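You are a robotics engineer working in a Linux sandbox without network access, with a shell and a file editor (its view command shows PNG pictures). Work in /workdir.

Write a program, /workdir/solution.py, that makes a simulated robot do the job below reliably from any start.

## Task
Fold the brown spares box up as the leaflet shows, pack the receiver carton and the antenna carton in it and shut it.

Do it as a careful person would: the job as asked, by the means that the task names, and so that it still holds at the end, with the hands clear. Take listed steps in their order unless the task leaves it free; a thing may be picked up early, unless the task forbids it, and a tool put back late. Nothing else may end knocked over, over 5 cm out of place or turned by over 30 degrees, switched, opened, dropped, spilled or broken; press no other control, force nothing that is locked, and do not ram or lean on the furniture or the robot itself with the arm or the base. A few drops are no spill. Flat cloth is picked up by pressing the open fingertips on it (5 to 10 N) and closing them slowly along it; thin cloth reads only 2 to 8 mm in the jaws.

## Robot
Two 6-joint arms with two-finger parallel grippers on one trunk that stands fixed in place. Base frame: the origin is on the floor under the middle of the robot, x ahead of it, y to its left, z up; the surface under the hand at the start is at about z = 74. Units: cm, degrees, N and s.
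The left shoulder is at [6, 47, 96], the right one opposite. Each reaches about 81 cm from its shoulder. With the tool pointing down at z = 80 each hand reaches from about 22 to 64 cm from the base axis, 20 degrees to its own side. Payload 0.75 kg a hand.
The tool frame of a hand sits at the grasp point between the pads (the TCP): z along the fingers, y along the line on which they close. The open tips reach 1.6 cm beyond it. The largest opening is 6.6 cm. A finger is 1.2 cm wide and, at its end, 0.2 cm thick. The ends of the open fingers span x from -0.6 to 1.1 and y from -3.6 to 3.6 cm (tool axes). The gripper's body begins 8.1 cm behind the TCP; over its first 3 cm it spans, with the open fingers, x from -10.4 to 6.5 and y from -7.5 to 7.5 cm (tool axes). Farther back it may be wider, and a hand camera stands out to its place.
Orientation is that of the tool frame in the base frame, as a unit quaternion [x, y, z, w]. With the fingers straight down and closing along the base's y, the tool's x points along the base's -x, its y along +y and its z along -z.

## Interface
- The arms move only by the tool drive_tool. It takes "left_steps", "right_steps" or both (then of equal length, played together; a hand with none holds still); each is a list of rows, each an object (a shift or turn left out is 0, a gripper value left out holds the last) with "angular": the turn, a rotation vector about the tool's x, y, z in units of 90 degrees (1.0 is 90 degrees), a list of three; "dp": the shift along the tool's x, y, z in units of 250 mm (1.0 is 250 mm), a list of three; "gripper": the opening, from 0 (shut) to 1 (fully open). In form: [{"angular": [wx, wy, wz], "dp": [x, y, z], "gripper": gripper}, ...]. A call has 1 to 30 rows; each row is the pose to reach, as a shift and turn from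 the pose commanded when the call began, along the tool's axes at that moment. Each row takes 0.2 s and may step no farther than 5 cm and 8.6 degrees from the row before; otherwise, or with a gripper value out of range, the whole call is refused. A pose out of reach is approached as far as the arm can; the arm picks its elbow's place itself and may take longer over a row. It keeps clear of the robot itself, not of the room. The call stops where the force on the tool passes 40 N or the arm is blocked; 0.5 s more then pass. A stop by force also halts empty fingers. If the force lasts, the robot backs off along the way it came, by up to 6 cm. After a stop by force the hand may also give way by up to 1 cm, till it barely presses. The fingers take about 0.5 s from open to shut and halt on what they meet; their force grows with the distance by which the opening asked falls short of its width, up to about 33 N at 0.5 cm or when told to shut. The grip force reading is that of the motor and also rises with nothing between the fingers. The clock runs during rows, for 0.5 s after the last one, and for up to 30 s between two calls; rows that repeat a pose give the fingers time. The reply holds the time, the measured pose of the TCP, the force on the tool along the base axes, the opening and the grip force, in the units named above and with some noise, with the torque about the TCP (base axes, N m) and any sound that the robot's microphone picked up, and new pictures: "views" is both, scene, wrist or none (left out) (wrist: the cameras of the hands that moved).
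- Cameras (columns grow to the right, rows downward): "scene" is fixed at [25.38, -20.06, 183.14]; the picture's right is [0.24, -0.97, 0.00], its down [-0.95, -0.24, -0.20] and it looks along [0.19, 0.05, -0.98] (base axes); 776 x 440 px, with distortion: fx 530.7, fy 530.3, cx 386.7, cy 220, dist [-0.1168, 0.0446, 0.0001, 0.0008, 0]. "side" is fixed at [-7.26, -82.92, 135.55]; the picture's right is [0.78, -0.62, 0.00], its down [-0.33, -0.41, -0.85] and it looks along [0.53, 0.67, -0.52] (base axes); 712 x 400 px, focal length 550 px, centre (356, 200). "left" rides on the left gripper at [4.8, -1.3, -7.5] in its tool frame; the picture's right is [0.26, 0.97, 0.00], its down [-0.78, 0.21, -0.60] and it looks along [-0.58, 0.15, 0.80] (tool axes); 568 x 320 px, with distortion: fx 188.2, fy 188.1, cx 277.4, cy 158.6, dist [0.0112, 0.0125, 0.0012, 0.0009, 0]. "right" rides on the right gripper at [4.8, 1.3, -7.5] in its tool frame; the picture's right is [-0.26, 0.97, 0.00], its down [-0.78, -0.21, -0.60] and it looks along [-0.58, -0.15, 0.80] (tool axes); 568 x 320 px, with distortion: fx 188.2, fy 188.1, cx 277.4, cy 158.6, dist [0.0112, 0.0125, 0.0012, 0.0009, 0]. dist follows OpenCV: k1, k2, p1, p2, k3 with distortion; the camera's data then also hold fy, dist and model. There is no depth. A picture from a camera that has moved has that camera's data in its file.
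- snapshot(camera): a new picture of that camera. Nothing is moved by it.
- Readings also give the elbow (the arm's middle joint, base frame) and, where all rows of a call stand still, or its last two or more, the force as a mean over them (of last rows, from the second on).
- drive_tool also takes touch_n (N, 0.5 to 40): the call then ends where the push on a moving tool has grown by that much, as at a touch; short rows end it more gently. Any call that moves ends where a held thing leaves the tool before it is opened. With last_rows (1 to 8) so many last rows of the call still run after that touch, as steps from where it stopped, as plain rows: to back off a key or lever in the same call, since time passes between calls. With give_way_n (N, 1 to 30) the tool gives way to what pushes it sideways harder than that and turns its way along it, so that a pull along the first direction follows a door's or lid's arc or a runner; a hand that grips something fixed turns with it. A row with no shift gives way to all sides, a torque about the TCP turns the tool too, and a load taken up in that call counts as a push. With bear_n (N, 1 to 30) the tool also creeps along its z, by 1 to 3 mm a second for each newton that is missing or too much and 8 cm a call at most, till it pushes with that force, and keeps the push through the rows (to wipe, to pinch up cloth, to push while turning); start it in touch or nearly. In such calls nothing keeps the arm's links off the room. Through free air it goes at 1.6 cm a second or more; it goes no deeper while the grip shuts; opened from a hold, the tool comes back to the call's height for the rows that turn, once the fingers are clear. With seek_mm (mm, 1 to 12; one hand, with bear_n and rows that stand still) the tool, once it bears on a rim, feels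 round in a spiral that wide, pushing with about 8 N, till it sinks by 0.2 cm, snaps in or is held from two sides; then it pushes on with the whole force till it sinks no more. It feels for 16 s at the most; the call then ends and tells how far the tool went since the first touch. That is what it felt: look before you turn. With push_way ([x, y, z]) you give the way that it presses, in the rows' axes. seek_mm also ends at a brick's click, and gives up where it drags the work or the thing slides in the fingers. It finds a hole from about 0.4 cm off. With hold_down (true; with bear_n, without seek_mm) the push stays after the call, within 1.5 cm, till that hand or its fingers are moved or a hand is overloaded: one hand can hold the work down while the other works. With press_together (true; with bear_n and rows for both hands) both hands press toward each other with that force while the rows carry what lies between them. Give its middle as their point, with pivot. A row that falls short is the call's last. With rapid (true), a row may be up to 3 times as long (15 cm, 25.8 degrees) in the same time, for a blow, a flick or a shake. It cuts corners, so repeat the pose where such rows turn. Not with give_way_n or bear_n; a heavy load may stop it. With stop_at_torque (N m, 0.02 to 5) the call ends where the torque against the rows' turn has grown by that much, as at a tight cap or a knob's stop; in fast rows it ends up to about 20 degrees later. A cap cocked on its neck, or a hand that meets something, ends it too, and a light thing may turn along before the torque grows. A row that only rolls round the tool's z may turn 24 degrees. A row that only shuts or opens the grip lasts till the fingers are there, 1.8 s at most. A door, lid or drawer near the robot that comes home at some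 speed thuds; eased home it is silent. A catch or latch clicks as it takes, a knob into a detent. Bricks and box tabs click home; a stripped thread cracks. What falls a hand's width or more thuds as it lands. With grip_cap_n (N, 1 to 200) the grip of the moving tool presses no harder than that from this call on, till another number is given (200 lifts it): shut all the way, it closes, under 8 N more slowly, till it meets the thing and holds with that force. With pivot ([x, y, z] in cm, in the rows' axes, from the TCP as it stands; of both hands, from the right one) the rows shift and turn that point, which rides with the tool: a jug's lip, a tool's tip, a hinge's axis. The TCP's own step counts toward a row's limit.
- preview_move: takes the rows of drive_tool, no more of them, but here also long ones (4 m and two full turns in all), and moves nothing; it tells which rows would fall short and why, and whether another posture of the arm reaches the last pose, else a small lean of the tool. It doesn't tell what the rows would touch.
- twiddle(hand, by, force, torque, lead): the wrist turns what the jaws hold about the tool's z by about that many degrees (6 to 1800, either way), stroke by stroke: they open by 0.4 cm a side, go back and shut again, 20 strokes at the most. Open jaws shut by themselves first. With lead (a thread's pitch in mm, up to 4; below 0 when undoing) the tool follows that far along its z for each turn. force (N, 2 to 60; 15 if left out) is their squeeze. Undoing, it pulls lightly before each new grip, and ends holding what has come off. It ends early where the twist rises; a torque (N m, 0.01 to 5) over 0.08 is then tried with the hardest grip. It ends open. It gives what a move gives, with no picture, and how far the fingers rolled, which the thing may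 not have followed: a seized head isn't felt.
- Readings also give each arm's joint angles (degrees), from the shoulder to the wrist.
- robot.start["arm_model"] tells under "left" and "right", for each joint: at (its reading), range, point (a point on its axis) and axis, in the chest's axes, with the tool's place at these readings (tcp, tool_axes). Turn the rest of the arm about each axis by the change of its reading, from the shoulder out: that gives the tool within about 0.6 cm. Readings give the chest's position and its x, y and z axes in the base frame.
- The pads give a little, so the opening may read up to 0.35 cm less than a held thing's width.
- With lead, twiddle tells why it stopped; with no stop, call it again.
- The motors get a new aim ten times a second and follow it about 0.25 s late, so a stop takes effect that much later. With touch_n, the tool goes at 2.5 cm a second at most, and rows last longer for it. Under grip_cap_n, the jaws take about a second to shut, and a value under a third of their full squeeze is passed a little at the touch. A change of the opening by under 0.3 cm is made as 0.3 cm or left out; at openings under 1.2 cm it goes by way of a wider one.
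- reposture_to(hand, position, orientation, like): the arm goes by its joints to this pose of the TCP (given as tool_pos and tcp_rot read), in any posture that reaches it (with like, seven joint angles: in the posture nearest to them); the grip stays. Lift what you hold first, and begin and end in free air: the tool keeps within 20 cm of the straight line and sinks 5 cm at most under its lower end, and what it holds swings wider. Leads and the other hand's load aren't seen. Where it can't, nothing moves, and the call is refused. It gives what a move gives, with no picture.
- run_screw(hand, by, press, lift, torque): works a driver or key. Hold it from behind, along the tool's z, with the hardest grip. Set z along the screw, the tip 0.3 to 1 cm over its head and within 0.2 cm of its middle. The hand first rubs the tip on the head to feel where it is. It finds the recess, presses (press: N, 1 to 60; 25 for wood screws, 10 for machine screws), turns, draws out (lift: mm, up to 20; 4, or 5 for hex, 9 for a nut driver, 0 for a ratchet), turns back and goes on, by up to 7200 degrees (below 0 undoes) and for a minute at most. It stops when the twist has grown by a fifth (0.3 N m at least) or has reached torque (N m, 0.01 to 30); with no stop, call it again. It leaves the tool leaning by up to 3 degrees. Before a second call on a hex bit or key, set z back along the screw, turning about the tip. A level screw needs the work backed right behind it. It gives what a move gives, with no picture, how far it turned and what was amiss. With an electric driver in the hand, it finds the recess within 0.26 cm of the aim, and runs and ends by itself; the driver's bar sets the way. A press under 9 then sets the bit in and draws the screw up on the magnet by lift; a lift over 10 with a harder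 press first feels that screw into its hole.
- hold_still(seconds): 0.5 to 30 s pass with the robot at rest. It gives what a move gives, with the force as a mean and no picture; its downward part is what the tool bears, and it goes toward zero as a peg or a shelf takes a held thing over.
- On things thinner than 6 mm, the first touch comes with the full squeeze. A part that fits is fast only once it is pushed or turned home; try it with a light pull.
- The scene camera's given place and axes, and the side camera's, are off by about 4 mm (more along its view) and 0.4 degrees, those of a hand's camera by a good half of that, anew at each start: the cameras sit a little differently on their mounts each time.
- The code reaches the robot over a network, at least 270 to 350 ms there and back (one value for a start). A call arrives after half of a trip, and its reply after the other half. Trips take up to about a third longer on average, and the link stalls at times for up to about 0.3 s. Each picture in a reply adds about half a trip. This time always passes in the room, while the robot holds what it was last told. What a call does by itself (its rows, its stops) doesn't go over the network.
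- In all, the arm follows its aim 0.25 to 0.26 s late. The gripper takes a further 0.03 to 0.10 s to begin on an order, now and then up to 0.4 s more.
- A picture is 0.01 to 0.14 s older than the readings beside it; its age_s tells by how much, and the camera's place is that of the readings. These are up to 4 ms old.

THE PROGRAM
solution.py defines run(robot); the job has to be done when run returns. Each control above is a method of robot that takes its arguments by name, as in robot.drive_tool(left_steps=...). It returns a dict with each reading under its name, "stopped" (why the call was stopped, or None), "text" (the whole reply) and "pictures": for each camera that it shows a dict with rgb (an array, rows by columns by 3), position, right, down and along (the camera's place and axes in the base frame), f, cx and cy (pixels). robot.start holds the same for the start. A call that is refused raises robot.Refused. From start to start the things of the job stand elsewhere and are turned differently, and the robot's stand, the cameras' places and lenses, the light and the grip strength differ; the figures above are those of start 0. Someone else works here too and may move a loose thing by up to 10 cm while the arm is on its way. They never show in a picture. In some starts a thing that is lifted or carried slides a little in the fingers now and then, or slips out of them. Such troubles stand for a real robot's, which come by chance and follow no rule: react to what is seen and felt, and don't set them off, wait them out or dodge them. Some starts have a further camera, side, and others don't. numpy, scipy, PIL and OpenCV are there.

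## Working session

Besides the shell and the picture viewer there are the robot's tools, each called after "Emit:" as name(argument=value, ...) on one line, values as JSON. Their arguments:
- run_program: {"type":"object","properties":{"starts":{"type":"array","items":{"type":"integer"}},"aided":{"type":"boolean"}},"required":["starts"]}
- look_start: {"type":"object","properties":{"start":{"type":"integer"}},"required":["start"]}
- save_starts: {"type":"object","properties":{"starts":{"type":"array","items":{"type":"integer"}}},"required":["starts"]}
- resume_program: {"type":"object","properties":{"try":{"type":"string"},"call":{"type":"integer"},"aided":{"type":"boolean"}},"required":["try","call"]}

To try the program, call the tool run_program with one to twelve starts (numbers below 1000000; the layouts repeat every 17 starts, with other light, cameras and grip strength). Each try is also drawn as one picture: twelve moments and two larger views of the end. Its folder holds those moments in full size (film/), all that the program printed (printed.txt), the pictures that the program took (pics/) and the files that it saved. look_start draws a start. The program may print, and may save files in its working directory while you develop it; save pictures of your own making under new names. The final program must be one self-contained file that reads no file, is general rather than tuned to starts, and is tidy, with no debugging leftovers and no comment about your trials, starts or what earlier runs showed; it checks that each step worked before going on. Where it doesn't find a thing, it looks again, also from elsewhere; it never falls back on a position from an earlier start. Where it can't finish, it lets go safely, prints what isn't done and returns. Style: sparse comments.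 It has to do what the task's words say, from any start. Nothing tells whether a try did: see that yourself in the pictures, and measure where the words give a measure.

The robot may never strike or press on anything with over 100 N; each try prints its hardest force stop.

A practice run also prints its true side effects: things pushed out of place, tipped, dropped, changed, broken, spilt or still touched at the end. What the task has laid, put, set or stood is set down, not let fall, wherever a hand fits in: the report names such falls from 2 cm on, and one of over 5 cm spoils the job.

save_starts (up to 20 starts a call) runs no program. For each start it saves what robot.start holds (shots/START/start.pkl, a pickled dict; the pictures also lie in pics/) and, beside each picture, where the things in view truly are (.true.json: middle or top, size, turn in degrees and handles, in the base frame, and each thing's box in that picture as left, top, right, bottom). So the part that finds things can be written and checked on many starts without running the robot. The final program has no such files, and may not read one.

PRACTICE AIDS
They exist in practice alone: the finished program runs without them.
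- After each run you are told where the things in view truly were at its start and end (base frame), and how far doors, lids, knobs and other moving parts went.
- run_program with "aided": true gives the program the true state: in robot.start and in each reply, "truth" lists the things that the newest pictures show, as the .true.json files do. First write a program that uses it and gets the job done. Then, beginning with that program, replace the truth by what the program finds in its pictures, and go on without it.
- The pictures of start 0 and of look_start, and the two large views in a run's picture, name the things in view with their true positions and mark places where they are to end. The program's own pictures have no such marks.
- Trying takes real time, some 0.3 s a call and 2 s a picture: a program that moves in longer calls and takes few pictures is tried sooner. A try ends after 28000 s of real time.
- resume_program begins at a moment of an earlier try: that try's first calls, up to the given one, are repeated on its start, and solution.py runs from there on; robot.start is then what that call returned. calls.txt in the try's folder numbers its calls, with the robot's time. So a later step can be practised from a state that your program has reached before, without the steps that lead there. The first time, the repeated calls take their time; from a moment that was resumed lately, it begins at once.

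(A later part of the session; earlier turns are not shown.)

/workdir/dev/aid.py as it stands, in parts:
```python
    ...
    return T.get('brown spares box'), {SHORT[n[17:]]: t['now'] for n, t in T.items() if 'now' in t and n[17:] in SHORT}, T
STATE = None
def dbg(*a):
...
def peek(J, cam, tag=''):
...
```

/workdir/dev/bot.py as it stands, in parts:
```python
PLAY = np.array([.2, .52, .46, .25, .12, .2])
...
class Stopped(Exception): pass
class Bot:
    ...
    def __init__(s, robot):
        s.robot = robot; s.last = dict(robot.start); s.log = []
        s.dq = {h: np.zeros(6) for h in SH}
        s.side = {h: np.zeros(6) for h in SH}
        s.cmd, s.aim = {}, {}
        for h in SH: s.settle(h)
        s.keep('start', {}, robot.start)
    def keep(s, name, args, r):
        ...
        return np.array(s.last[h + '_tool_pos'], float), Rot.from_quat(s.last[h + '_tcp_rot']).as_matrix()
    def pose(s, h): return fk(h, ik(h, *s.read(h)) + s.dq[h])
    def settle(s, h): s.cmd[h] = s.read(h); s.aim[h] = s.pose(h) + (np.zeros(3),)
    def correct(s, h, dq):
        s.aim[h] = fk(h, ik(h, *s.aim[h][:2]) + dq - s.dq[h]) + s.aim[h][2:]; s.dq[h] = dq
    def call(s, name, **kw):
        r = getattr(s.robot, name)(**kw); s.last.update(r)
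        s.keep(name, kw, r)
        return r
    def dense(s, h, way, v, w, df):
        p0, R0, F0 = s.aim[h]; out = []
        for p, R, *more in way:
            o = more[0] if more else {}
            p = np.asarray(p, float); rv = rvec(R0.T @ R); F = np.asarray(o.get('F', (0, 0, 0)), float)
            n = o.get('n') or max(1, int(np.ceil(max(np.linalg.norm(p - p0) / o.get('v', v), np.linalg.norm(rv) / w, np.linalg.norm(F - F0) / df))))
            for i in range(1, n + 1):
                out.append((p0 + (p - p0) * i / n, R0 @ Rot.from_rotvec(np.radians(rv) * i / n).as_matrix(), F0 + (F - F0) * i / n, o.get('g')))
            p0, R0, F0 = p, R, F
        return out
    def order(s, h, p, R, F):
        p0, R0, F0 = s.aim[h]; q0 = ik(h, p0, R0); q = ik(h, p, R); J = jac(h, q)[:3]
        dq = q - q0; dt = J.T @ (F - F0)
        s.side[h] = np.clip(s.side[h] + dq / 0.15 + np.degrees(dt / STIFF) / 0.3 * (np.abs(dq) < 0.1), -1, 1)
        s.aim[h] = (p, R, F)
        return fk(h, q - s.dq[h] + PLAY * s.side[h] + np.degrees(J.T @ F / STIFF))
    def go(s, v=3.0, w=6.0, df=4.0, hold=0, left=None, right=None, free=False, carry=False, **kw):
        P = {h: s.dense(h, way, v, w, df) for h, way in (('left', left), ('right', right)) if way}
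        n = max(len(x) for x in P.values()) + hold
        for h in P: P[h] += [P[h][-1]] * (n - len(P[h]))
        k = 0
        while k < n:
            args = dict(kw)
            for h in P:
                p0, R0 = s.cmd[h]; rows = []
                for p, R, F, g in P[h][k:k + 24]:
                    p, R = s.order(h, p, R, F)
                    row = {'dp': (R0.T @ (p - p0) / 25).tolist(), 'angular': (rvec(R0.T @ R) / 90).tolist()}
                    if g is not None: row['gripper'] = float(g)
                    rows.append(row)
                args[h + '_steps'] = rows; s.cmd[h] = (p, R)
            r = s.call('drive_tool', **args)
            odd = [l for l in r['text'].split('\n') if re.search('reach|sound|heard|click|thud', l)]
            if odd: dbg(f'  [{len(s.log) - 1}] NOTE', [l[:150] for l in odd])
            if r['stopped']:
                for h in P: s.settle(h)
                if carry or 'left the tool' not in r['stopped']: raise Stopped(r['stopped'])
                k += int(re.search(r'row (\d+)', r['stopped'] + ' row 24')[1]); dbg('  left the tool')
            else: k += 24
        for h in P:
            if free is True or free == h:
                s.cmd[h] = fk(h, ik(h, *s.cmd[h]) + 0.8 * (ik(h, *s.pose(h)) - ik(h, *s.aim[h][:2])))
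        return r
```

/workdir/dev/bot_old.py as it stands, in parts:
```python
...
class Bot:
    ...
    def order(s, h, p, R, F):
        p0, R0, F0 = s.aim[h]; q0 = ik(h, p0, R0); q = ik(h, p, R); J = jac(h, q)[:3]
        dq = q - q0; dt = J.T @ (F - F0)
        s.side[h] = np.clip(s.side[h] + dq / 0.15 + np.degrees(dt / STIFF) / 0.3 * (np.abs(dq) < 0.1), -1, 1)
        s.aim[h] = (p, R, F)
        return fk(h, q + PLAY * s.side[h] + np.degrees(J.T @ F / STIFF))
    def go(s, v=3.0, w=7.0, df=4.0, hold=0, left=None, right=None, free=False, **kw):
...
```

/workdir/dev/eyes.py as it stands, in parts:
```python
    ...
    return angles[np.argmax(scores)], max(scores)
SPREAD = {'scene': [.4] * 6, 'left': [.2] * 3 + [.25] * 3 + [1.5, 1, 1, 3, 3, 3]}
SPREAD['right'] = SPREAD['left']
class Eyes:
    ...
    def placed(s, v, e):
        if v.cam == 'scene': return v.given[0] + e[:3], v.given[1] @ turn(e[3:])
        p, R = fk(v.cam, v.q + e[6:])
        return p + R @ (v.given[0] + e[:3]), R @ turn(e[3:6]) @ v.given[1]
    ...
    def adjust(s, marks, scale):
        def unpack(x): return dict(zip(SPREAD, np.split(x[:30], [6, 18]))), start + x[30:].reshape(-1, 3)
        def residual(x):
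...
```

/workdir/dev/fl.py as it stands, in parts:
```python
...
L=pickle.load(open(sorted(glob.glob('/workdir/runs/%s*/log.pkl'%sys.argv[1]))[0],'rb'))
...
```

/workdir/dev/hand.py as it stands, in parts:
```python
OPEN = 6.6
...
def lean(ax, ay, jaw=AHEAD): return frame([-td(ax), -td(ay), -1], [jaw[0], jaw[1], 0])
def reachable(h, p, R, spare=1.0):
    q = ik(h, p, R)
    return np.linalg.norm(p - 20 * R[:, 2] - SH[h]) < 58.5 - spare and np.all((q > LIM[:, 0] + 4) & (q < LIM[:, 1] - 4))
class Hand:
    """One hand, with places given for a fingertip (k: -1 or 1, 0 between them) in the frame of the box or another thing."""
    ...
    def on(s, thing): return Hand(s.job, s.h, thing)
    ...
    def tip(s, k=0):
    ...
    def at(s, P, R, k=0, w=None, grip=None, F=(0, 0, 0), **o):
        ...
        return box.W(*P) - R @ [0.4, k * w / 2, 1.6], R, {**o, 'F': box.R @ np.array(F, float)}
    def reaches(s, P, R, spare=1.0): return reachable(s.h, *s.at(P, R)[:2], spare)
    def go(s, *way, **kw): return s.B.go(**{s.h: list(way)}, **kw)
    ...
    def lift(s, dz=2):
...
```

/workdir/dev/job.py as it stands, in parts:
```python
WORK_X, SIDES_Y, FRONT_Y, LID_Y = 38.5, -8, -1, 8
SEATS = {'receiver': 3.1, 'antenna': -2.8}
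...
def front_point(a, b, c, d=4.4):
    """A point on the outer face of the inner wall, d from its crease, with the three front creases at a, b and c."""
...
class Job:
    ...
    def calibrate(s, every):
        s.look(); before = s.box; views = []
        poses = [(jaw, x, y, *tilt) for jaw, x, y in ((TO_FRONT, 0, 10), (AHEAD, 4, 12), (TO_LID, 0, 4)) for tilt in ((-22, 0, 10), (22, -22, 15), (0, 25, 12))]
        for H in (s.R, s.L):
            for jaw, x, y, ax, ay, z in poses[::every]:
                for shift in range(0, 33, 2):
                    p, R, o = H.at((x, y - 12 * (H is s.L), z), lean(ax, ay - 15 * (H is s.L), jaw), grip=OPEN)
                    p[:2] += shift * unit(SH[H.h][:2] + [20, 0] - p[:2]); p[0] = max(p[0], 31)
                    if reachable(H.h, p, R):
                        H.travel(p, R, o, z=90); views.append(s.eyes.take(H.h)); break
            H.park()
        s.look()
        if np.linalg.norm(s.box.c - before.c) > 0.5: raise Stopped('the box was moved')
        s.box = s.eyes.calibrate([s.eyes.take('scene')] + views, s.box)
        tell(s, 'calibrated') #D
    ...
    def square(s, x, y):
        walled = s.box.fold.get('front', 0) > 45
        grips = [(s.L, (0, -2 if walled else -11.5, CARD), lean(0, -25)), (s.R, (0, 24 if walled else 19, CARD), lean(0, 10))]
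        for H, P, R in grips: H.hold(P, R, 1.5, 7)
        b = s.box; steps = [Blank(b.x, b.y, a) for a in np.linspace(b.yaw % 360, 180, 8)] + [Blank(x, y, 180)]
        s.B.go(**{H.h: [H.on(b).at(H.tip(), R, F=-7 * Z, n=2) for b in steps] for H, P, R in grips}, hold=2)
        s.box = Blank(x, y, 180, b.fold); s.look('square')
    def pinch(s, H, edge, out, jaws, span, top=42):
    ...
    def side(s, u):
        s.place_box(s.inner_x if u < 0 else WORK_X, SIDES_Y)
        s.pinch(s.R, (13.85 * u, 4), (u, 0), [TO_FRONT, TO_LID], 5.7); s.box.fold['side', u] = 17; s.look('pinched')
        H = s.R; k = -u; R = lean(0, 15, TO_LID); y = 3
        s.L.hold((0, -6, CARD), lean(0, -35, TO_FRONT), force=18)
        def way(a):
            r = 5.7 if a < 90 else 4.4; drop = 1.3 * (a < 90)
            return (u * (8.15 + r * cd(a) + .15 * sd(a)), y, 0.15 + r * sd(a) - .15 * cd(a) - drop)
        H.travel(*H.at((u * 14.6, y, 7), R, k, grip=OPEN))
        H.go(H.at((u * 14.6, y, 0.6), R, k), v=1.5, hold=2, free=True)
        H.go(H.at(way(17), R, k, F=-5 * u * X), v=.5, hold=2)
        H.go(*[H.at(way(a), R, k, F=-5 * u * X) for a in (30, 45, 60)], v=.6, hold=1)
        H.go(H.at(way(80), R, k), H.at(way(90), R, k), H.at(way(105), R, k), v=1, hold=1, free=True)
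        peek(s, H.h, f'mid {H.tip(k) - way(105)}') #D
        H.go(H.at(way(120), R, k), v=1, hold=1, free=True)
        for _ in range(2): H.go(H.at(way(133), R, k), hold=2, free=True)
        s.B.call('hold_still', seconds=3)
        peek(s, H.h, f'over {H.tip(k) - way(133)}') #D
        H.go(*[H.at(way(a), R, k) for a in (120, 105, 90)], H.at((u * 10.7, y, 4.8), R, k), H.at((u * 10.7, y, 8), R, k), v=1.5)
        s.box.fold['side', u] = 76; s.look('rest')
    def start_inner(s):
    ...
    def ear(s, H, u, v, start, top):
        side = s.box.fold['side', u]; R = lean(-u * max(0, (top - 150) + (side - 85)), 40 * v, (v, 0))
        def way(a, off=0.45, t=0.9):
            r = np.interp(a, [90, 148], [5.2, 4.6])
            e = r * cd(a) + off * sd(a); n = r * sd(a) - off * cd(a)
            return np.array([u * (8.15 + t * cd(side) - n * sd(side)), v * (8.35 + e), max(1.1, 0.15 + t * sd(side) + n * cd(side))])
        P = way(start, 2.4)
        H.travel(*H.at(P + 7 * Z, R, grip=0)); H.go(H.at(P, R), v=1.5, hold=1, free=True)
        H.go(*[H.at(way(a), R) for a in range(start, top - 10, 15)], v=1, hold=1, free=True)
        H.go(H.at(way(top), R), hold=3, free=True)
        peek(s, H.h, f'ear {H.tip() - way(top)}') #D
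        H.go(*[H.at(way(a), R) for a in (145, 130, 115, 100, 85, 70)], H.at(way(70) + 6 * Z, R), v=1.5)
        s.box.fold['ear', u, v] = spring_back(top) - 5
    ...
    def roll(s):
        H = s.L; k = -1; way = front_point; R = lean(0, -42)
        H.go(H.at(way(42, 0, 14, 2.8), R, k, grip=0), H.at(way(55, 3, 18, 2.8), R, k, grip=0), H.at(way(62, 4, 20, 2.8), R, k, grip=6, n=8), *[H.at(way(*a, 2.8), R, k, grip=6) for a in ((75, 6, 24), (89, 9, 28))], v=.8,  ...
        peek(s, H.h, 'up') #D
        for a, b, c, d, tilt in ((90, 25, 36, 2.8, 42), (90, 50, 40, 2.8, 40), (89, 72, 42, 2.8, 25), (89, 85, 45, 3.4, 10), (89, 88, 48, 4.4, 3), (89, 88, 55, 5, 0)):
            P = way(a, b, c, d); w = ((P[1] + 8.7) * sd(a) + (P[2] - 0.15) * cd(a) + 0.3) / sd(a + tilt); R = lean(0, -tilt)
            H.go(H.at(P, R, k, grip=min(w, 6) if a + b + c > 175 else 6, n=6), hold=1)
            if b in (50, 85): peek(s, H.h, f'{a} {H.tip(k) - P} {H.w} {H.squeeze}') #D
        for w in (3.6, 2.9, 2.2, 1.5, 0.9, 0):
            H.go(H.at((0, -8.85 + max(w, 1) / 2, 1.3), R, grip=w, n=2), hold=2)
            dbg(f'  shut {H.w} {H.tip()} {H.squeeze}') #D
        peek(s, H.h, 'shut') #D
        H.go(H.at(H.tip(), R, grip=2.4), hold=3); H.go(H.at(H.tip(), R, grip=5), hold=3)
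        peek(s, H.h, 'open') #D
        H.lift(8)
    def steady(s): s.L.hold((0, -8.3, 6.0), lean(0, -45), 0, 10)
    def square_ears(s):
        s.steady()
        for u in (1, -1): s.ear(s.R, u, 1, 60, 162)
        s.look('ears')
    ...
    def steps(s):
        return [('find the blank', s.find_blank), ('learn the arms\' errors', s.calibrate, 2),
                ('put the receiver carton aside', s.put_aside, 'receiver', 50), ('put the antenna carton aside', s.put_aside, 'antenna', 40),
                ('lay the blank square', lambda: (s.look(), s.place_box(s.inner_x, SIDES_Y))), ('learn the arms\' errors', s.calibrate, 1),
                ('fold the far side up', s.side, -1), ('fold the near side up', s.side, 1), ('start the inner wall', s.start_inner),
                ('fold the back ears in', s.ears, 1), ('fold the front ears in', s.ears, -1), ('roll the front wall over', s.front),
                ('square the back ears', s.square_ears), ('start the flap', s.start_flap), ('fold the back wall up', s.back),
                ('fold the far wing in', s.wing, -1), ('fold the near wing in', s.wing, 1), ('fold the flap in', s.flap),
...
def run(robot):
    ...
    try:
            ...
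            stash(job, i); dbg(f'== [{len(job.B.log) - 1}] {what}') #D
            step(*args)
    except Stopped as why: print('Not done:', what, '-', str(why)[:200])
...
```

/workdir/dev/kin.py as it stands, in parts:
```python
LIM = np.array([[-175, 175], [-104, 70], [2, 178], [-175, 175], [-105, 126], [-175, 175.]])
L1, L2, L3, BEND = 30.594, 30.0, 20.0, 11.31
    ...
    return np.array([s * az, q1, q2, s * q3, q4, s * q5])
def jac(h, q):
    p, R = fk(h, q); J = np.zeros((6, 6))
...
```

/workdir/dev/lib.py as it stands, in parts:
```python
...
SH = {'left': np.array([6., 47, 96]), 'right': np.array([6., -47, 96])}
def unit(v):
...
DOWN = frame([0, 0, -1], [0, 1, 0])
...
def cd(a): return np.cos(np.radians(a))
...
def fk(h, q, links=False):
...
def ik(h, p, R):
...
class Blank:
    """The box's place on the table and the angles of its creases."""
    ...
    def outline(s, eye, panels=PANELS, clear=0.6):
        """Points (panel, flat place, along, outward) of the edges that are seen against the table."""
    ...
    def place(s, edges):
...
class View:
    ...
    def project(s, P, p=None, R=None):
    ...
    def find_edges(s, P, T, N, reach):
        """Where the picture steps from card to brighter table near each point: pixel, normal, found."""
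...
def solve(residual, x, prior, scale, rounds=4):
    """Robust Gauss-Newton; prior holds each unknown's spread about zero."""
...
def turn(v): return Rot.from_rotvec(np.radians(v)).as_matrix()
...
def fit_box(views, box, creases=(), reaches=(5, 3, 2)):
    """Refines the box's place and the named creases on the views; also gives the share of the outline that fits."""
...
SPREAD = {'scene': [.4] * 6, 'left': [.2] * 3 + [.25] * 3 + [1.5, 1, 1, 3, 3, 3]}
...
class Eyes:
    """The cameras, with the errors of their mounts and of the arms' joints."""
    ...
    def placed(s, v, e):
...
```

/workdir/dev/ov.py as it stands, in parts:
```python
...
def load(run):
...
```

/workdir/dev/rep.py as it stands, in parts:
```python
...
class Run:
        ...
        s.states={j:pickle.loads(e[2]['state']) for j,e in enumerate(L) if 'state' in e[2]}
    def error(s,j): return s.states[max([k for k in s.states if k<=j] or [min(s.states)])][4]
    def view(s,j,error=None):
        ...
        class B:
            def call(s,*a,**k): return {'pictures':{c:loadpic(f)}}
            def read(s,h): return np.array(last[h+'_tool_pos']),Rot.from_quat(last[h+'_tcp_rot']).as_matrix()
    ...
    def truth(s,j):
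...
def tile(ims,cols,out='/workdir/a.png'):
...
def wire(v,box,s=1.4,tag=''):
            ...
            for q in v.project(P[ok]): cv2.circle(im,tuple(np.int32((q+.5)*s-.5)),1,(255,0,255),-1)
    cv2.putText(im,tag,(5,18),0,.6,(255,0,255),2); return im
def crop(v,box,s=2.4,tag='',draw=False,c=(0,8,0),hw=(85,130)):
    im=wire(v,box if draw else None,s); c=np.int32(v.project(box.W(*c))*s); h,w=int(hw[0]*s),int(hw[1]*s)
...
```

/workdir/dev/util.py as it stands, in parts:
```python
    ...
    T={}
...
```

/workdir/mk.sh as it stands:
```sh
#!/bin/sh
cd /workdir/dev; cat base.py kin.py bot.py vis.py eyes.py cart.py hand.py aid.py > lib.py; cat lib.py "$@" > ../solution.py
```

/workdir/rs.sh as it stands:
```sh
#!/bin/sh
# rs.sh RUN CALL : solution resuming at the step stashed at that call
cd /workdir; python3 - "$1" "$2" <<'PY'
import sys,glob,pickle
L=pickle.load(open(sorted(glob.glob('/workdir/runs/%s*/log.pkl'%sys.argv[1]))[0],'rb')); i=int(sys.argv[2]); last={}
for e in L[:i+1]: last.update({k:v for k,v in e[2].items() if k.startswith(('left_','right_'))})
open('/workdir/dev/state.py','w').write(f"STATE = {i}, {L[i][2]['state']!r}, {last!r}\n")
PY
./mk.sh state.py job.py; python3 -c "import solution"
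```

```bash
cd /workdir; cat > dev/t.py <<'EOF'
from rep import *
import lib
def extra(kind,v,e):
    q=v.q+e[6:12]; x=e[12:]; off=np.zeros(3); h=v.cam
    el,wr=fk(h,v.q,True); p0,R0=fk(h,v.q); rad=lambda a,b: np.hypot(*(a-SH[h])[:2])-np.hypot(*(b-SH[h])[:2])
    if kind=='base': off=x[:3]
    if kind=='sag': q=q+np.array([0,x[0]*rad(wr,SH[h])/50,x[1]*rad(wr,el)/30,0,x[2]*rad(p0,wr)/20,0])
    if kind=='link': off=x[0]*unit(el-SH[h])+x[1]*unit(wr-el)+x[2]*R0[:,2]*0
    if kind=='gain': q=q+x*(v.q-[50,15,70,0,90,50])/50
    if kind=='lash': q=q+x*v.side
    p,R=fk(h,q); return p+off+R@(v.given[0]+e[:3]), R@turn(e[3:6])@v.given[1]
for name,sets in (('046_start0',((4,33),(129,175))),('046_start13',((4,32),(104,151)))):
    r=Run(name); err=r.error(200); marks=[]; places=[]; true=[]
    for i,(a,b) in enumerate(sets):
        t=r.truth(a); true.append([t.x,t.y,t.yaw]); js=[j for j in r.pics if a<j<b-1 or j==b]
        vs=[r.view(j,err) for j in js]
        box,_=fit_box(vs,t); places.append([box.x,box.y,box.yaw])
        for j,v in zip(js,vs):
            if v.cam!='scene':
                d=ik(v.cam,*r.L[j][3][v.cam])-v.q; v.side=np.clip(d/0.2,-1,1)
            P,T,N=box.place(box.outline(v.p)); uv,n,ok=v.find_edges(P,T,N,3); marks.append((v,i,(P[ok]-box.c)@box.R,uv[ok],n[ok]))
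    def fit(kind,placeprior,start):
        start=np.array(start); sp={'scene':SPREAD['scene'],'left':SPREAD['left']+[1.5]*6,'right':SPREAD['left']+[1.5]*6}
        def unpack(x): return dict(zip(sp, np.split(x[:42], [6, 24]))), start + x[42:].reshape(-1, 3)
        def residual(x):
            error, pl = unpack(x); out = []
            for v, i, P, uv, n in marks:
                b = Blank(*pl[i]); pose=Eyes.placed(None,v,error[v.cam]) if v.cam=='scene' else extra(kind,v,error[v.cam])
                out.append(np.sum((v.project(P @ b.R.T + b.c, *pose) - uv) * n, 1))
            return np.concatenate(out) / 2
        x=np.concatenate([err['scene'],err['left'],np.zeros(6),err['right'],np.zeros(6),0*start.ravel()]); pr=np.concatenate([*sp.values(),np.tile(placeprior,len(start))])
        x,res=solve(residual,x,pr,3,3); x,res=solve(residual,x,pr,.6,6); e,pl=unpack(x); res*=2
        print(kind,'cost',np.sum(res**2/(1+(res/1.2)**2)).round(1),'place err',(pl-true).ravel()); 
        for k in ('left','right'): print('   ',k,e[k][:3],e[k][6:])
    print(name)
    for kind in ('base','sag','link','gain','lash'): fit(kind,[.03,.03,.3],true)
EOF
cd dev; python3 t.py
```

```text
046_start0
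base cost 570.9 place err [-0.01  0.02  0.25  0.02 -0.02 -0.19]
    left [ 0.03 -0.07 -0.35] [ 0.97  0.26  0.15 -2.86 -4.85  2.61 -1.78 -0.1   0.19  0.    0.    0.  ]
    right [-0.14  0.16 -0.03] [ 0.35  0.11 -0.02 -0.73 -0.11 -3.26  0.08 -0.08  0.03  0.    0.    0.  ]
sag cost 745.5 place err [-0.02 -0.01 -0.04  0.04 -0.   -0.4 ]
    left [ 0.04 -0.08  0.02] [ 2.04 -1.22  0.32 -2.55 -5.45  3.1  -0.49  2.75 -0.03  0.    0.    0.  ]
    right [-0.14  0.16 -0.03] [ 0.19  0.1   0.08 -0.71 -0.09 -3.2  -0.02 -0.12 -0.09  0.    0.    0.  ]
link cost 659.3 place err [-0.03  0.01  0.01  0.04 -0.   -0.38]
    left [-0.02 -0.17 -0.31] [ 2.   -0.39  0.88 -2.6  -5.15  3.09 -0.51 -0.4   0.    0.    0.    0.  ]
    right [-0.14  0.16 -0.01] [ 0.19  0.03  0.03 -0.71 -0.1  -3.22  0.01  0.01  0.    0.    0.    0.  ]
gain cost 697.4 place err [-0.   -0.02 -0.06  0.03  0.   -0.38]
    left [-0.01 -0.07 -0.13] [ 2.11 -1.33  3.31 -2.57 -6.    3.1  -0.89 -1.02 -0.96  0.   -0.11  0.  ]
    right [-0.14  0.16 -0.01] [ 0.27  0.08 -0.23 -0.71  0.1  -3.19  0.29  0.21  0.25  0.02  0.18  0.04]
lash cost 755.5 place err [-0.02 -0.01 -0.04  0.04 -0.01 -0.41]
    left [ 0.04 -0.07 -0.03] [ 2.05 -1.8   0.88 -2.47 -5.26  3.17 -0.02  0.09  1.99 -0.04  0.13 -0.06]
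    right [-0.11  0.16  0.02] [ 0.21  0.13 -0.04 -0.74  0.03 -3.16  0.05 -0.03 -0.1  -0.    0.01 -0.08]
046_start13
base cost 532.0 place err [-0.01  0.    0.08  0.01 -0.    0.18]
    left [ 0.26 -0.13 -0.28] [ 2.51  0.1  -0.12 -5.36 -2.84 -1.09 -0.51  0.13  0.08  0.    0.    0.  ]
    right [-0.03  0.14 -0.19] [-0.92 -0.14  0.21  2.04  0.09 -0.07 -0.14  0.08  0.08  0.    0.    0.  ]
sag cost 541.2 place err [-0.   -0.01  0.08  0.02 -0.    0.2 ]
    left [ 0.3  -0.15 -0.25] [ 2.77 -0.79  0.15 -5.28 -3.03 -0.89  0.14  0.89 -0.13  0.    0.    0.  ]
    right [-0.01  0.16 -0.17] [-0.78 -0.37 -0.09  2.07  0.03  0.02 -0.03  0.64  0.08  0.    0.    0.  ]
link cost 531.6 place err [-0.01 -0.01  0.07  0.02  0.    0.17]
    left [ 0.26 -0.14 -0.29] [ 2.75 -0.06  0.1  -5.31 -2.96 -0.94 -0.13 -0.29  0.    0.    0.    0.  ]
    right [-0.02  0.15 -0.17] [-0.8  -0.22  0.33  2.12  0.06  0.02  0.08 -0.05  0.    0.    0.    0.  ]
gain cost 527.2 place err [ 0.   -0.01  0.1   0.01  0.    0.21]
    left [ 0.29 -0.12 -0.1 ] [ 2.72 -0.84  0.98 -5.15 -2.94 -0.9   0.03  0.07 -0.23 -0.31 -0.11 -0.01]
    right [ 0.01  0.17 -0.15] [-0.75 -0.39  0.37  2.08  0.13 -0.    0.3   0.11  0.    0.06 -0.02  0.04]
lash cost 526.2 place err [-0.   -0.01  0.17  0.02  0.    0.28]
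    left [ 0.27 -0.14 -0.11] [ 2.7  -0.93  0.39 -5.22 -3.17 -0.86  0.04  0.08  0.87 -0.06 -0.13  0.14]
    right [-0.01  0.14 -0.14] [-0.76 -0.39  0.37  2.05  0.09 -0.07 -0.   -0.01  0.01 -0.04 -0.   -0.11]
```

```bash
cd /workdir
python3 - <<'EOF'
def sub(p,*pairs):
    t=open('/workdir/dev/'+p).read()
    for a,b in zip(pairs[::2],pairs[1::2]):
        assert a in t,(p,a); t=t.replace(a,b)
    open('/workdir/dev/'+p,'w').write(t)
open('/workdir/dev/sub.py','w').write('''def sub(p,*pairs):
    t=open('/workdir/dev/'+p).read()
    for a,b in zip(pairs[::2],pairs[1::2]):
        assert a in t,(p,a); t=t.replace(a,b)
    open('/workdir/dev/'+p,'w').write(t)
def redo(p,name,text):
    import re
    t=open('/workdir/dev/'+p).read(); ind=re.match(' *',text)[0]
    m=re.search(r'^%sdef %s\\(.*?(?=^ {0,%d}\\S|\\Z)'%(ind,name,len(ind)),t,re.S|re.M); assert m,name
    open('/workdir/dev/'+p,'w').write(t[:m.start()]+text+t[m.end():])
''')
sub('kin.py','def jac(','''def true_pose(h, q, error):
    """The tool's pose at these readings; error holds six joint offsets and the shift of the arm's foot."""
    p, R = fk(h, q + error[:6])
    return p + error[6:], R
def jac(''')
sub('bot.py',"s.dq = {h: np.zeros(6) for h in SH}","s.dq = {h: np.zeros(9) for h in SH}",
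"def pose(s, h): return fk(h, ik(h, *s.read(h)) + s.dq[h])","""def pose(s, h): return true_pose(h, ik(h, *s.read(h)), s.dq[h])
    def joints(s, h, p, R): return ik(h, p - s.dq[h][6:], R) - s.dq[h][:6]
    def reaches(s, h, p, R, spare=1.0):
        q = s.joints(h, p, R); p, R = fk(h, q)
        return np.linalg.norm(p - L3 * R[:, 2] - SH[h]) < 58.5 - spare and np.all((q > LIM[:, 0] + 4) & (q < LIM[:, 1] - 4))""",
"fk(h, ik(h, *s.aim[h][:2]) + dq - s.dq[h]) + s.aim[h][2:]","true_pose(h, s.joints(h, *s.aim[h][:2]), dq) + s.aim[h][2:]",
"q0 = ik(h, p0, R0); q = ik(h, p, R)","q0 = s.joints(h, p0, R0); q = s.joints(h, p, R)",
"fk(h, q - s.dq[h] + PLAY","fk(h, q + PLAY",
"(ik(h, *s.pose(h)) - ik(h, *s.aim[h][:2]))","(ik(h, *s.read(h)) - s.joints(h, *s.aim[h][:2]))")
sub('eyes.py',"[1.5, 1, 1, 3, 3, 3]}","[1.5, .4, .4, 3, 3, 3] + [1, 1, .5]}","p, R = fk(v.cam, v.q + e[6:])","p, R = true_pose(v.cam, v.q, e[6:])",
"np.split(x[:30], [6, 18]))), start + x[30:]","np.split(x[:36], [6, 21]))), start + x[36:]")
sub('hand.py',"""def reachable(h, p, R, spare=1.0):
    q = ik(h, p, R)
    return np.linalg.norm(p - 20 * R[:, 2] - SH[h]) < 58.5 - spare and np.all((q > LIM[:, 0] + 4) & (q < LIM[:, 1] - 4))
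""","","return reachable(s.h,","return s.B.reaches(s.h,")
sub('aid.py',"    return i\n","""    if len(J.B.dq['left']) == 6:
        for h in SH: J.B.dq[h] = np.append(J.B.dq[h], [0, 0, 0]); J.eyes.error[h] = np.append(J.eyes.error[h], [0, 0, 0])
    return i
""")
sub('job.py',"if reachable(H.h, p, R)","if s.B.reaches(H.h, p, R)","38.5, -8, -1, 8","38.5, -8, 1, 8","'receiver', 50)","'receiver', 53)","'antenna', 40)","'antenna', 43)",
"""        s.B.go(**{H.h: [H.on(b).at(H.tip(), R, F=-7 * Z, n=2) for b in steps] for H, P, R in grips}, hold=2)
""","""        ways = {H.h: [H.on(b).at(H.tip(), R, F=-7 * Z, n=2) for b in steps] for H, P, R in grips}
        s.B.go(**ways, hold=2, free=True)
        for _ in range(2): s.B.go(**{h: way[-1:] for h, way in ways.items()}, hold=1, free=True)
""",
"for _ in range(2): H.go(H.at(way(133), R, k), hold=2, free=True)","for _ in range(3): H.go(H.at(way(134), R, k), hold=2, free=True)","way(133)}","way(134)}",
"s.box.fold['side', u] = 76","s.box.fold['side', u] = 74",
"P = way(start, 2.4)","P = way(start, 2.4 if start else 3.8)",
"""        peek(s, H.h, 'shut') #D
        H.go(H.at(H.tip(), R, grip=2.4), hold=3); H.go(H.at(H.tip(), R, grip=5), hold=3)
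""","""        peek(s, H.h, 'shut') #D
        P = H.tip()
        for f in (8, 16, 22, 28):
            if s.B.heard('click', since): break
            H.go(H.at(P - f * Z / 50, R, grip=0, F=-f * Z, n=3), hold=2, grip_cap_n=11)
            peek(s, H.h, f'drag {f} {H.w} {H.tip()} {H.squeeze}') #D
        H.go(H.at(H.tip(), R, grip=2.4), hold=3); H.go(H.at(H.tip(), R, grip=OPEN), hold=3, grip_cap_n=200)
""",
"        H = s.L; k = -1; way = front_point; R = lean(0, -42)\n","        H = s.L; k = -1; way = front_point; R = lean(0, -42); since = len(s.B.sounds)\n",
"max(w, 1) / 2, 1.3)","max(w, 1) / 2, 1.5)",
"        H.lift(8)\n    def steady","        if not s.B.heard('click', since): raise Stopped('the tabs did not click')\n        H.lift(8)\n    def steady")
sub('bot.py',"s.log = []","s.log = []; s.sounds = []","        s.keep(name, kw, r)\n","        s.sounds.append(r.get('heard') or '')\n        s.keep(name, kw, r)\n",
"    def dense(","    def heard(s, word, since): return sum(str(sound).count(word) for sound in s.sounds[since:])\n    def dense(")
EOF
cat >> dev/job.py <<'EOF'
EOF
sed -i "s/^            step(\*args)$/            step(*args)\n            if i == LAST: break #D/" dev/job.py; sed -i 's/^STATE = None/STATE = None; LAST = None/' dev/aid.py
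sed -i 's|^./mk.sh state.py job.py|echo "LAST = ${3:-None}" >> dev/state.py; ./mk.sh state.py job.py|' rs.sh
./rs.sh 046_start13 343 11; python3 -c "
import pickle;L=pickle.load(open('runs/035_start10/log.pkl','rb'));print([e[2].get('heard') for e in L[330:334]])"
```

```text
[None, None, 'click, click', None]
```

Emit:
resume_program(try="runs/046_start13", call=343, aided=true)

```text
start 13: the program ran to its end; ended at 960 s after 55 calls; force stops 1, the hardest at 40 N; side effects: spares box front is still touched; spares box inner is still touched; picture: runs/047_start13/film.png
truly, at the start (base frame, cm): brown spares box middle [42.0, -10.6, 74.1], turned 151.0 degrees; receiver carton middle [38.2, 15.1, 74.8], turned 54.0 degrees; brown spares box inside top [41.9, -10.8, 74.3], turned 151.0 degrees; antenna carton middle [61.6, 17.6, 74.8], turned -127.0 degrees; brown spares box right back ear middle [26.9, -15.2, 74.1], turned to 0.0 degrees (shut 90.0, open 0.0); brown spares box back wall middle [36.5, -20.7, 74.1], turned to -0.0 degrees (shut 90.0, open 0.0); brown spares box right side middle [32.3, -5.3, 74.1], turned to -0.0 degrees (shut 90.0, open 0.0); brown spares box right lid wing middle [22.3, -25.9, 74.1], turned to -0.0 degrees (shut 90.0, open 0.0); brown spares box lid middle [31.2, -30.4, 74.1], turned to 0.0 degrees (shut 90.0, open 0.0); brown spares box left back ear middle [46.3, -25.8, 74.1], turned to 0.0 degrees (shut 90.0, open 0.0); brown spares box left side middle [51.7, -15.9, 74.1], turned to -0.0 degrees (shut 90.0, open 0.0); brown spares box right front ear middle [37.7, 4.5, 74.1], turned to -0.0 degrees (shut 90.0, open 0.0); brown spares box front wall middle [47.5, -0.5, 74.1], turned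 to -0.0 degrees (shut 90.0, open 0.0); brown spares box left lid wing middle [39.8, -35.4, 74.1], turned to 0.0 degrees (shut 90.0, open 0.0); lithium cell middle [58.5, 73.5, 77.9], turned 90.0 degrees; lithium cell middle [58.5, 68.7, 77.9], turned 90.0 degrees
truly, at the end (base frame, cm): brown spares box middle [38.8, -0.4, 74.2], turned 177.0 degrees; receiver carton middle [36.4, 50.0, 74.8], turned 0.0 degrees; brown spares box inside top [38.8, -0.5, 74.3], turned 177.0 degrees; antenna carton middle [36.4, 40.1, 74.8], turned 180.0 degrees; brown spares box front wall middle [39.3, 8.3, 77.1], turned to 89.7 degrees (shut 90.0, open 0.0); brown spares box inner wall middle [39.2, 7.1, 77.6], turned to 114.4 degrees (shut 90.0, open 0.0); brown spares box wall top middle [39.3, 8.0, 80.1], turned to 52.6 degrees (shut 90.0, open 0.0); brown spares box right front ear middle [33.9, 8.2, 77.2], turned to 89.6 degrees (shut 90.0, open 0.0); brown spares box left front ear middle [44.6, 7.7, 77.2], turned to 89.6 degrees (shut 90.0, open 0.0); brown spares box left back ear middle [43.8, -9.6, 77.1], turned to 76.6 degrees (shut 90.0, open 0.0); brown spares box right back ear middle [33.0, -9.0, 77.1], turned to 78.8 degrees (shut 90.0, open 0.0); brown spares box back wall middle [38.3, -11.9, 74.2], turned to 0.1 degrees (shut 90.0, open 0.0); brown spares box left side middle [47.1, -0.8, 77.0], turned to 87.5 degrees (shut 90.0, open 0.0); brown spares box right side middle [30.6, 0.0, 77.0], turned to 87.6 degrees (shut 90.0, open 0.0); brown spares box lid middle [37.7, -22.9, 74.1], turned to 0.0 degrees (shut 90.0, open 0.0); brown spares box left lid wing middle [47.6, -23.7, 74.2], turned to 0.4 degrees (shut 90.0, open 0.0)
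truly, parts that move: brown spares box right back ear turns from 90 (shut) to 0 (open) degrees: 0 at the start, -0.6 to 146 on the way, 78.8 at the end; brown spares box back wall turns from 90 (shut) to 0 (open) degrees: -0 at the start, -0.6 to 1.2 on the way, 0.1 at the end; brown spares box right side turns from 90 (shut) to 0 (open) degrees: -0 at the start, -0 to 134.4 on the way, 87.6 at the end; brown spares box right lid wing turns from 90 (shut) to 0 (open) degrees: -0 at the start, -0 to 0.1 on the way, 0.1 at the end; brown spares box lid turns from 90 (shut) to 0 (open) degrees: 0 at the start, -0.5 to 0.2 on the way, 0 at the end; brown spares box left back ear turns from 90 (shut) to 0 (open) degrees: 0 at the start, 0 to 146.6 on the way, 76.6 at the end; brown spares box left side turns from 90 (shut) to 0 (open) degrees: -0 at the start, -0 to 129.9 on the way, 87.5 at the end; brown spares box right front ear turns from 90 (shut) to 0 (open) degrees: -0 at the start, -0.6 to 147.3 on the way, 89.6 at the end
Not done: roll the front wall over - stopped in row 1 (left hand): the force on the tool passed its limit at 40 N (the readings are from after the stop); the commanded pose is now the measured one
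```

```bash
cd /workdir; tail -14 runs/047_start13/dbg.txt | cut -c1-200; python3 dev/fl.py 047 left 386 400 | cut -c1-170; python3 dev/rep.py 047 2 368 373 377 388
```

```text
  left the tool
  shut 3.44 [-0.31 -6.99  2.08] 1.9
  shut 2.9 [-0.09 -7.3   1.69] 0.6
  shut 2.1 [ 0.15 -7.6   1.61] 3.1
  left the tool
  shut 1.45 [ 0.17 -7.91  1.54] 2.8
  left the tool
  shut 0.82 [ 0.05 -8.24  1.46] 29.7
  shut 0.82 [ 0.05 -8.24  1.46] 30.9
[389] shut | (38.7,-1.4,177) d(0.1,0.0,0) SN=88 SF=88 ENf=90 ENb=79 EFf=90 EFb=78 fro=90 top=59 inn=121
[391] drag 8 0.84 [ 0.02 -8.25  1.45] 13.3 | (38.7,-1.4,177) d(0.1,0.0,0) SN=88 SF=88 ENf=90 ENb=79 EFf=90 EFb=78 fro=90 top=60 inn=119
[393] drag 16 0.9 [ 0.02 -8.26  0.96] 12.2 | (38.7,-1.4,177) d(0.1,0.0,0) SN=88 SF=88 ENf=90 ENb=79 EFf=90 EFb=78 fro=90 top=61 inn=119
[395] drag 22 0.88 [ 0.08 -8.27  0.41] 10.9 | (38.7,-1.4,177) d(0.1,0.0,0) SN=88 SF=88 ENf=90 ENb=79 EFf=90 EFb=78 fro=90 top=61 inn=118
[397] drag 28 0.86 [ 0.07 -8.27  0.4 ] 10.8 | (38.7,-1.4,177) d(0.1,0.0,0) SN=88 SF=88 ENf=90 ENb=79 EFf=90 EFb=78 fro=90 top=61 inn=118Traceback (most recent call last):
  File "/workdir/dev/fl.py", line 7, in <module>
    q=ik(h,np.array(r[h+'_tool_pos']),Rot.from_quat(r[h+'_tcp_rot']).as_matrix()); p,R=fk(h,q+dq[h]); w=r[h+'_grip_width']
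                                                                                            ~^~~~~~
ValueError: operands could not be broadcast together with shapes (6,) (9,) 
Traceback (most recent call last):
  File "/workdir/dev/rep.py", line 45, in <module>
    j=int(a.strip('w')); v=r.view(j); b=r.box(j); t=r.truth(j)
                           ~~~~~~^^^
  File "/workdir/dev/rep.py", line 17, in view
    c,f=s.pics[j]; assert c in f; last=s.last[j]
        ~~~~~~^^^
KeyError: 388
```

View /workdir/a.png

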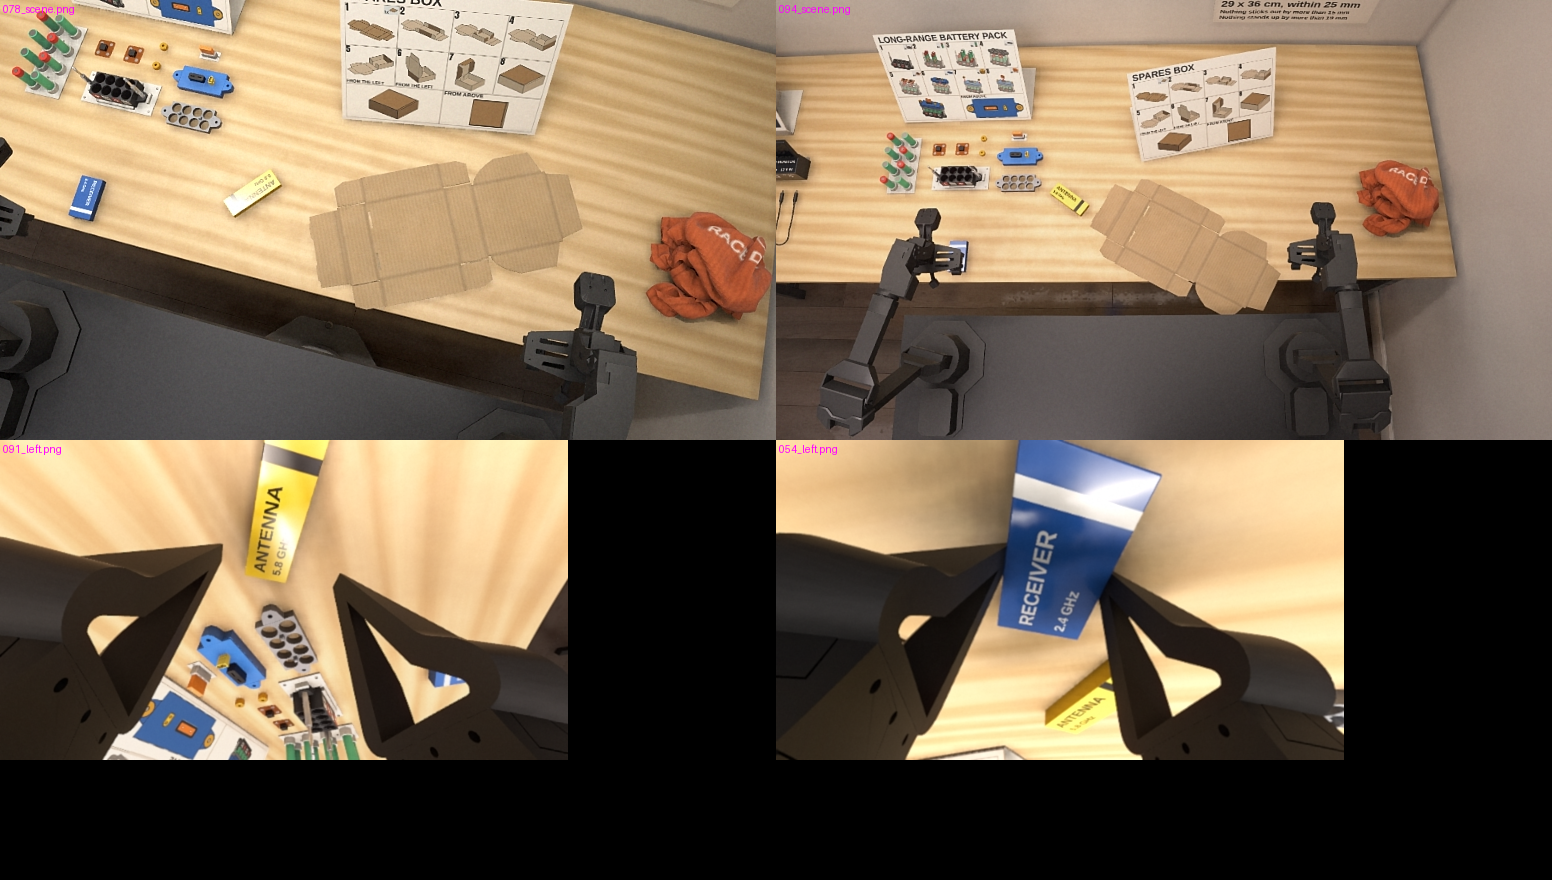

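```bash
cd /workdir
sed -i 's/p,R=fk(h,q+dq\[h\])/p,R=true_pose(h,q,np.append(dq[h],[0,0,0])[:9])/' dev/fl.py
sed -i "s/    def error(s,j): return s.states\[max(\[k for k in s.states if k<=j\] or \[min(s.states)\])\]\[4\]/    def error(s,j): return {c:np.append(e,[0,0,0])[:len(SPREAD[c])] for c,e in s.states[max([k for k in s.states if k<=j] or [min(s.states)])][4].items()}/" dev/rep.py
cd dev; python3 - <<'EOF'
from sub import *
redo('job.py','roll','''    def straddle(s, b, c, d, tilt, **more):
        """The left hand's pose with one fingertip on the inner wall and the other outside the upright front wall."""
        P = front_point(89.5, b, c, d)
        return s.L.at(P, lean(0, -tilt), -1, grip=min((P[1] + 9.0) / cd(tilt), 6), **more)
    def roll(s):
        H = s.L; k = -1; way = front_point; R = lean(0, -42); since = len(s.B.sounds)
        H.go(H.at(way(42, 0, 14, 2.8), R, k, grip=0), H.at(way(55, 3, 18, 2.8), R, k, grip=0), H.at(way(62, 4, 20, 2.8), R, k, grip=6, n=8), *[H.at(way(*a, 2.8), R, k, grip=6) for a in ((75, 6, 24), (89, 9, 28))], v=.8, hold=1, free=True)
        peek(s, H.h, 'up') #D
        H.go(H.at(way(90, 25, 36, 2.8), R, k, grip=6, n=6), hold=1)
        upright = [(88, 42, 2.2, 35), (88, 45, 3.4, 15), (88, 48, 4.4, 3), (88, 55, 5, 0)]
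        for _ in range(3):
            for pose in (50, 40, 2.8, 42), (60, 45, 1.8, 50):
                H.go(s.straddle(*pose, n=6), hold=1)
            peek(s, H.h, f'over {H.tip(k) - way(90, 60, 45, 1.8)} {H.w} {H.squeeze}') #D
            for f in (6, 14):
                H.go(s.straddle(90, 35, 1.1, 55, F=-f * Z, n=6), hold=2)
                peek(s, H.h, f'press {H.tip(k) - way(90, 90, 35, 1.1)} {H.w} {H.squeeze}') #D
            for pose in upright: H.go(s.straddle(*pose, n=6), hold=1)
            peek(s, H.h, f'upright {H.tip(k) - way(90, 88, 55, 5)} {H.w} {H.squeeze}') #D
            for w in (3.6, 2.9, 2.2, 1.5, 0.9, 0):
                H.go(H.at((0, -8.85 + max(w, 1) / 2, 1.3), lean(0, 0), grip=w, n=2), hold=2)
            peek(s, H.h, f'shut {H.w} {H.tip()} {H.squeeze}') #D
            clicked = s.B.heard('click', since)
            for w in (2, 3): H.go(H.at((0, -8.9 + w / 2 - 0.3 * clicked, 1.5), lean(0, 0), grip=w, n=2), hold=1)
            if clicked: return H.lift(8)
            for pose in upright[::-1]: H.go(s.straddle(*pose, n=5))
            peek(s, H.h, f'back {H.w} {H.squeeze}') #D
        raise Stopped('the tabs did not click')
''')
EOF
cd ..; ./rs.sh 046_start13 343 11
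```

```text
(no output)
```

Emit:
resume_program(try="runs/046_start13", call=343, aided=true)

```text
start 13: the program ran to its end; ended at 1070 s after 117 calls; force stops 0; side effects: spares box front is still touched; spares box inner is still touched; spares box left back ear is still touched; picture: runs/048_start13/film.png
truly, at the start (base frame, cm): brown spares box middle [42.0, -10.6, 74.1], turned 151.0 degrees; receiver carton middle [38.2, 15.1, 74.8], turned 54.0 degrees; brown spares box inside top [41.9, -10.8, 74.3], turned 151.0 degrees; antenna carton middle [61.6, 17.6, 74.8], turned -127.0 degrees; brown spares box right back ear middle [26.9, -15.2, 74.1], turned to 0.0 degrees (shut 90.0, open 0.0); brown spares box back wall middle [36.5, -20.7, 74.1], turned to -0.0 degrees (shut 90.0, open 0.0); brown spares box right side middle [32.3, -5.3, 74.1], turned to -0.0 degrees (shut 90.0, open 0.0); brown spares box right lid wing middle [22.3, -25.9, 74.1], turned to -0.0 degrees (shut 90.0, open 0.0); brown spares box lid middle [31.2, -30.4, 74.1], turned to 0.0 degrees (shut 90.0, open 0.0); brown spares box left back ear middle [46.3, -25.8, 74.1], turned to 0.0 degrees (shut 90.0, open 0.0); brown spares box left side middle [51.7, -15.9, 74.1], turned to -0.0 degrees (shut 90.0, open 0.0); brown spares box right front ear middle [37.7, 4.5, 74.1], turned to -0.0 degrees (shut 90.0, open 0.0); brown spares box front wall middle [47.5, -0.5, 74.1], turned to -0.0 degrees (shut 90.0, open 0.0); brown spares box left lid wing middle [39.8, -35.4, 74.1], turned to 0.0 degrees (shut 90.0, open 0.0); lithium cell middle [58.5, 73.5, 77.9], turned 90.0 degrees; lithium cell middle [58.5, 68.7, 77.9], turned 90.0 degrees
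truly, at the end (base frame, cm): brown spares box middle [38.1, -1.1, 74.4], turned 177.0 degrees; receiver carton middle [36.4, 50.0, 74.8], turned 0.0 degrees; brown spares box inside top [38.1, -1.3, 74.6], turned 177.0 degrees; antenna carton middle [36.4, 40.1, 74.8], turned 180.0 degrees; brown spares box front wall middle [38.6, 7.5, 77.5], turned to 88.3 degrees (shut 90.0, open 0.0); brown spares box inner wall middle [38.5, 5.5, 78.5], turned to 106.1 degrees (shut 90.0, open 0.0); brown spares box wall top middle [38.7, 7.4, 80.6], turned to 39.9 degrees (shut 90.0, open 0.0); brown spares box left front ear middle [44.0, 6.8, 77.5], turned to 89.4 degrees (shut 90.0, open 0.0); brown spares box right front ear middle [33.3, 7.5, 77.6], turned to 89.4 degrees (shut 90.0, open 0.0); brown spares box left back ear middle [43.1, -10.5, 77.2], turned to 75.5 degrees (shut 90.0, open 0.0); brown spares box right back ear middle [32.2, -9.8, 77.3], turned to 78.0 degrees (shut 90.0, open 0.0); brown spares box back wall middle [37.5, -12.6, 74.2], turned to 0.4 degrees (shut 90.0, open 0.0); brown spares box left side middle [46.4, -1.6, 77.2], turned to 87.0 degrees (shut 90.0, open 0.0); brown spares box right side middle [29.9, -0.7, 77.3], turned to 87.1 degrees (shut 90.0, open 0.0); brown spares box lid middle [36.9, -23.6, 74.2], turned to 0.6 degrees (shut 90.0, open 0.0); brown spares box left lid wing middle [46.8, -24.5, 74.2], turned to 0.9 degrees (shut 90.0, open 0.0)
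truly, parts that move: brown spares box right back ear turns from 90 (shut) to 0 (open) degrees: 0 at the start, 0 to 82.3 on the way, 78 at the end; brown spares box back wall turns from 90 (shut) to 0 (open) degrees: -0 at the start, -0.5 to 1.1 on the way, 0.4 at the end; brown spares box right side turns from 90 (shut) to 0 (open) degrees: -0 at the start, -0 to 89.5 on the way, 87.1 at the end; brown spares box right lid wing turns from 90 (shut) to 0 (open) degrees: -0 at the start, -0 to 0.1 on the way, 0.1 at the end; brown spares box lid turns from 90 (shut) to 0 (open) degrees: 0 at the start, -0.5 to 1.1 on the way, 0.6 at the end; brown spares box left back ear turns from 90 (shut) to 0 (open) degrees: 0 at the start, 0 to 84 on the way, 75.5 at the end; brown spares box left side turns from 90 (shut) to 0 (open) degrees: -0 at the start, -0 to 89.5 on the way, 87 at the end; brown spares box right front ear turns from 90 (shut) to 0 (open) degrees: -0 at the start, -0 to 91.8 on the way, 89.4 at the end
Not done: roll the front wall over - the tabs did not click
```

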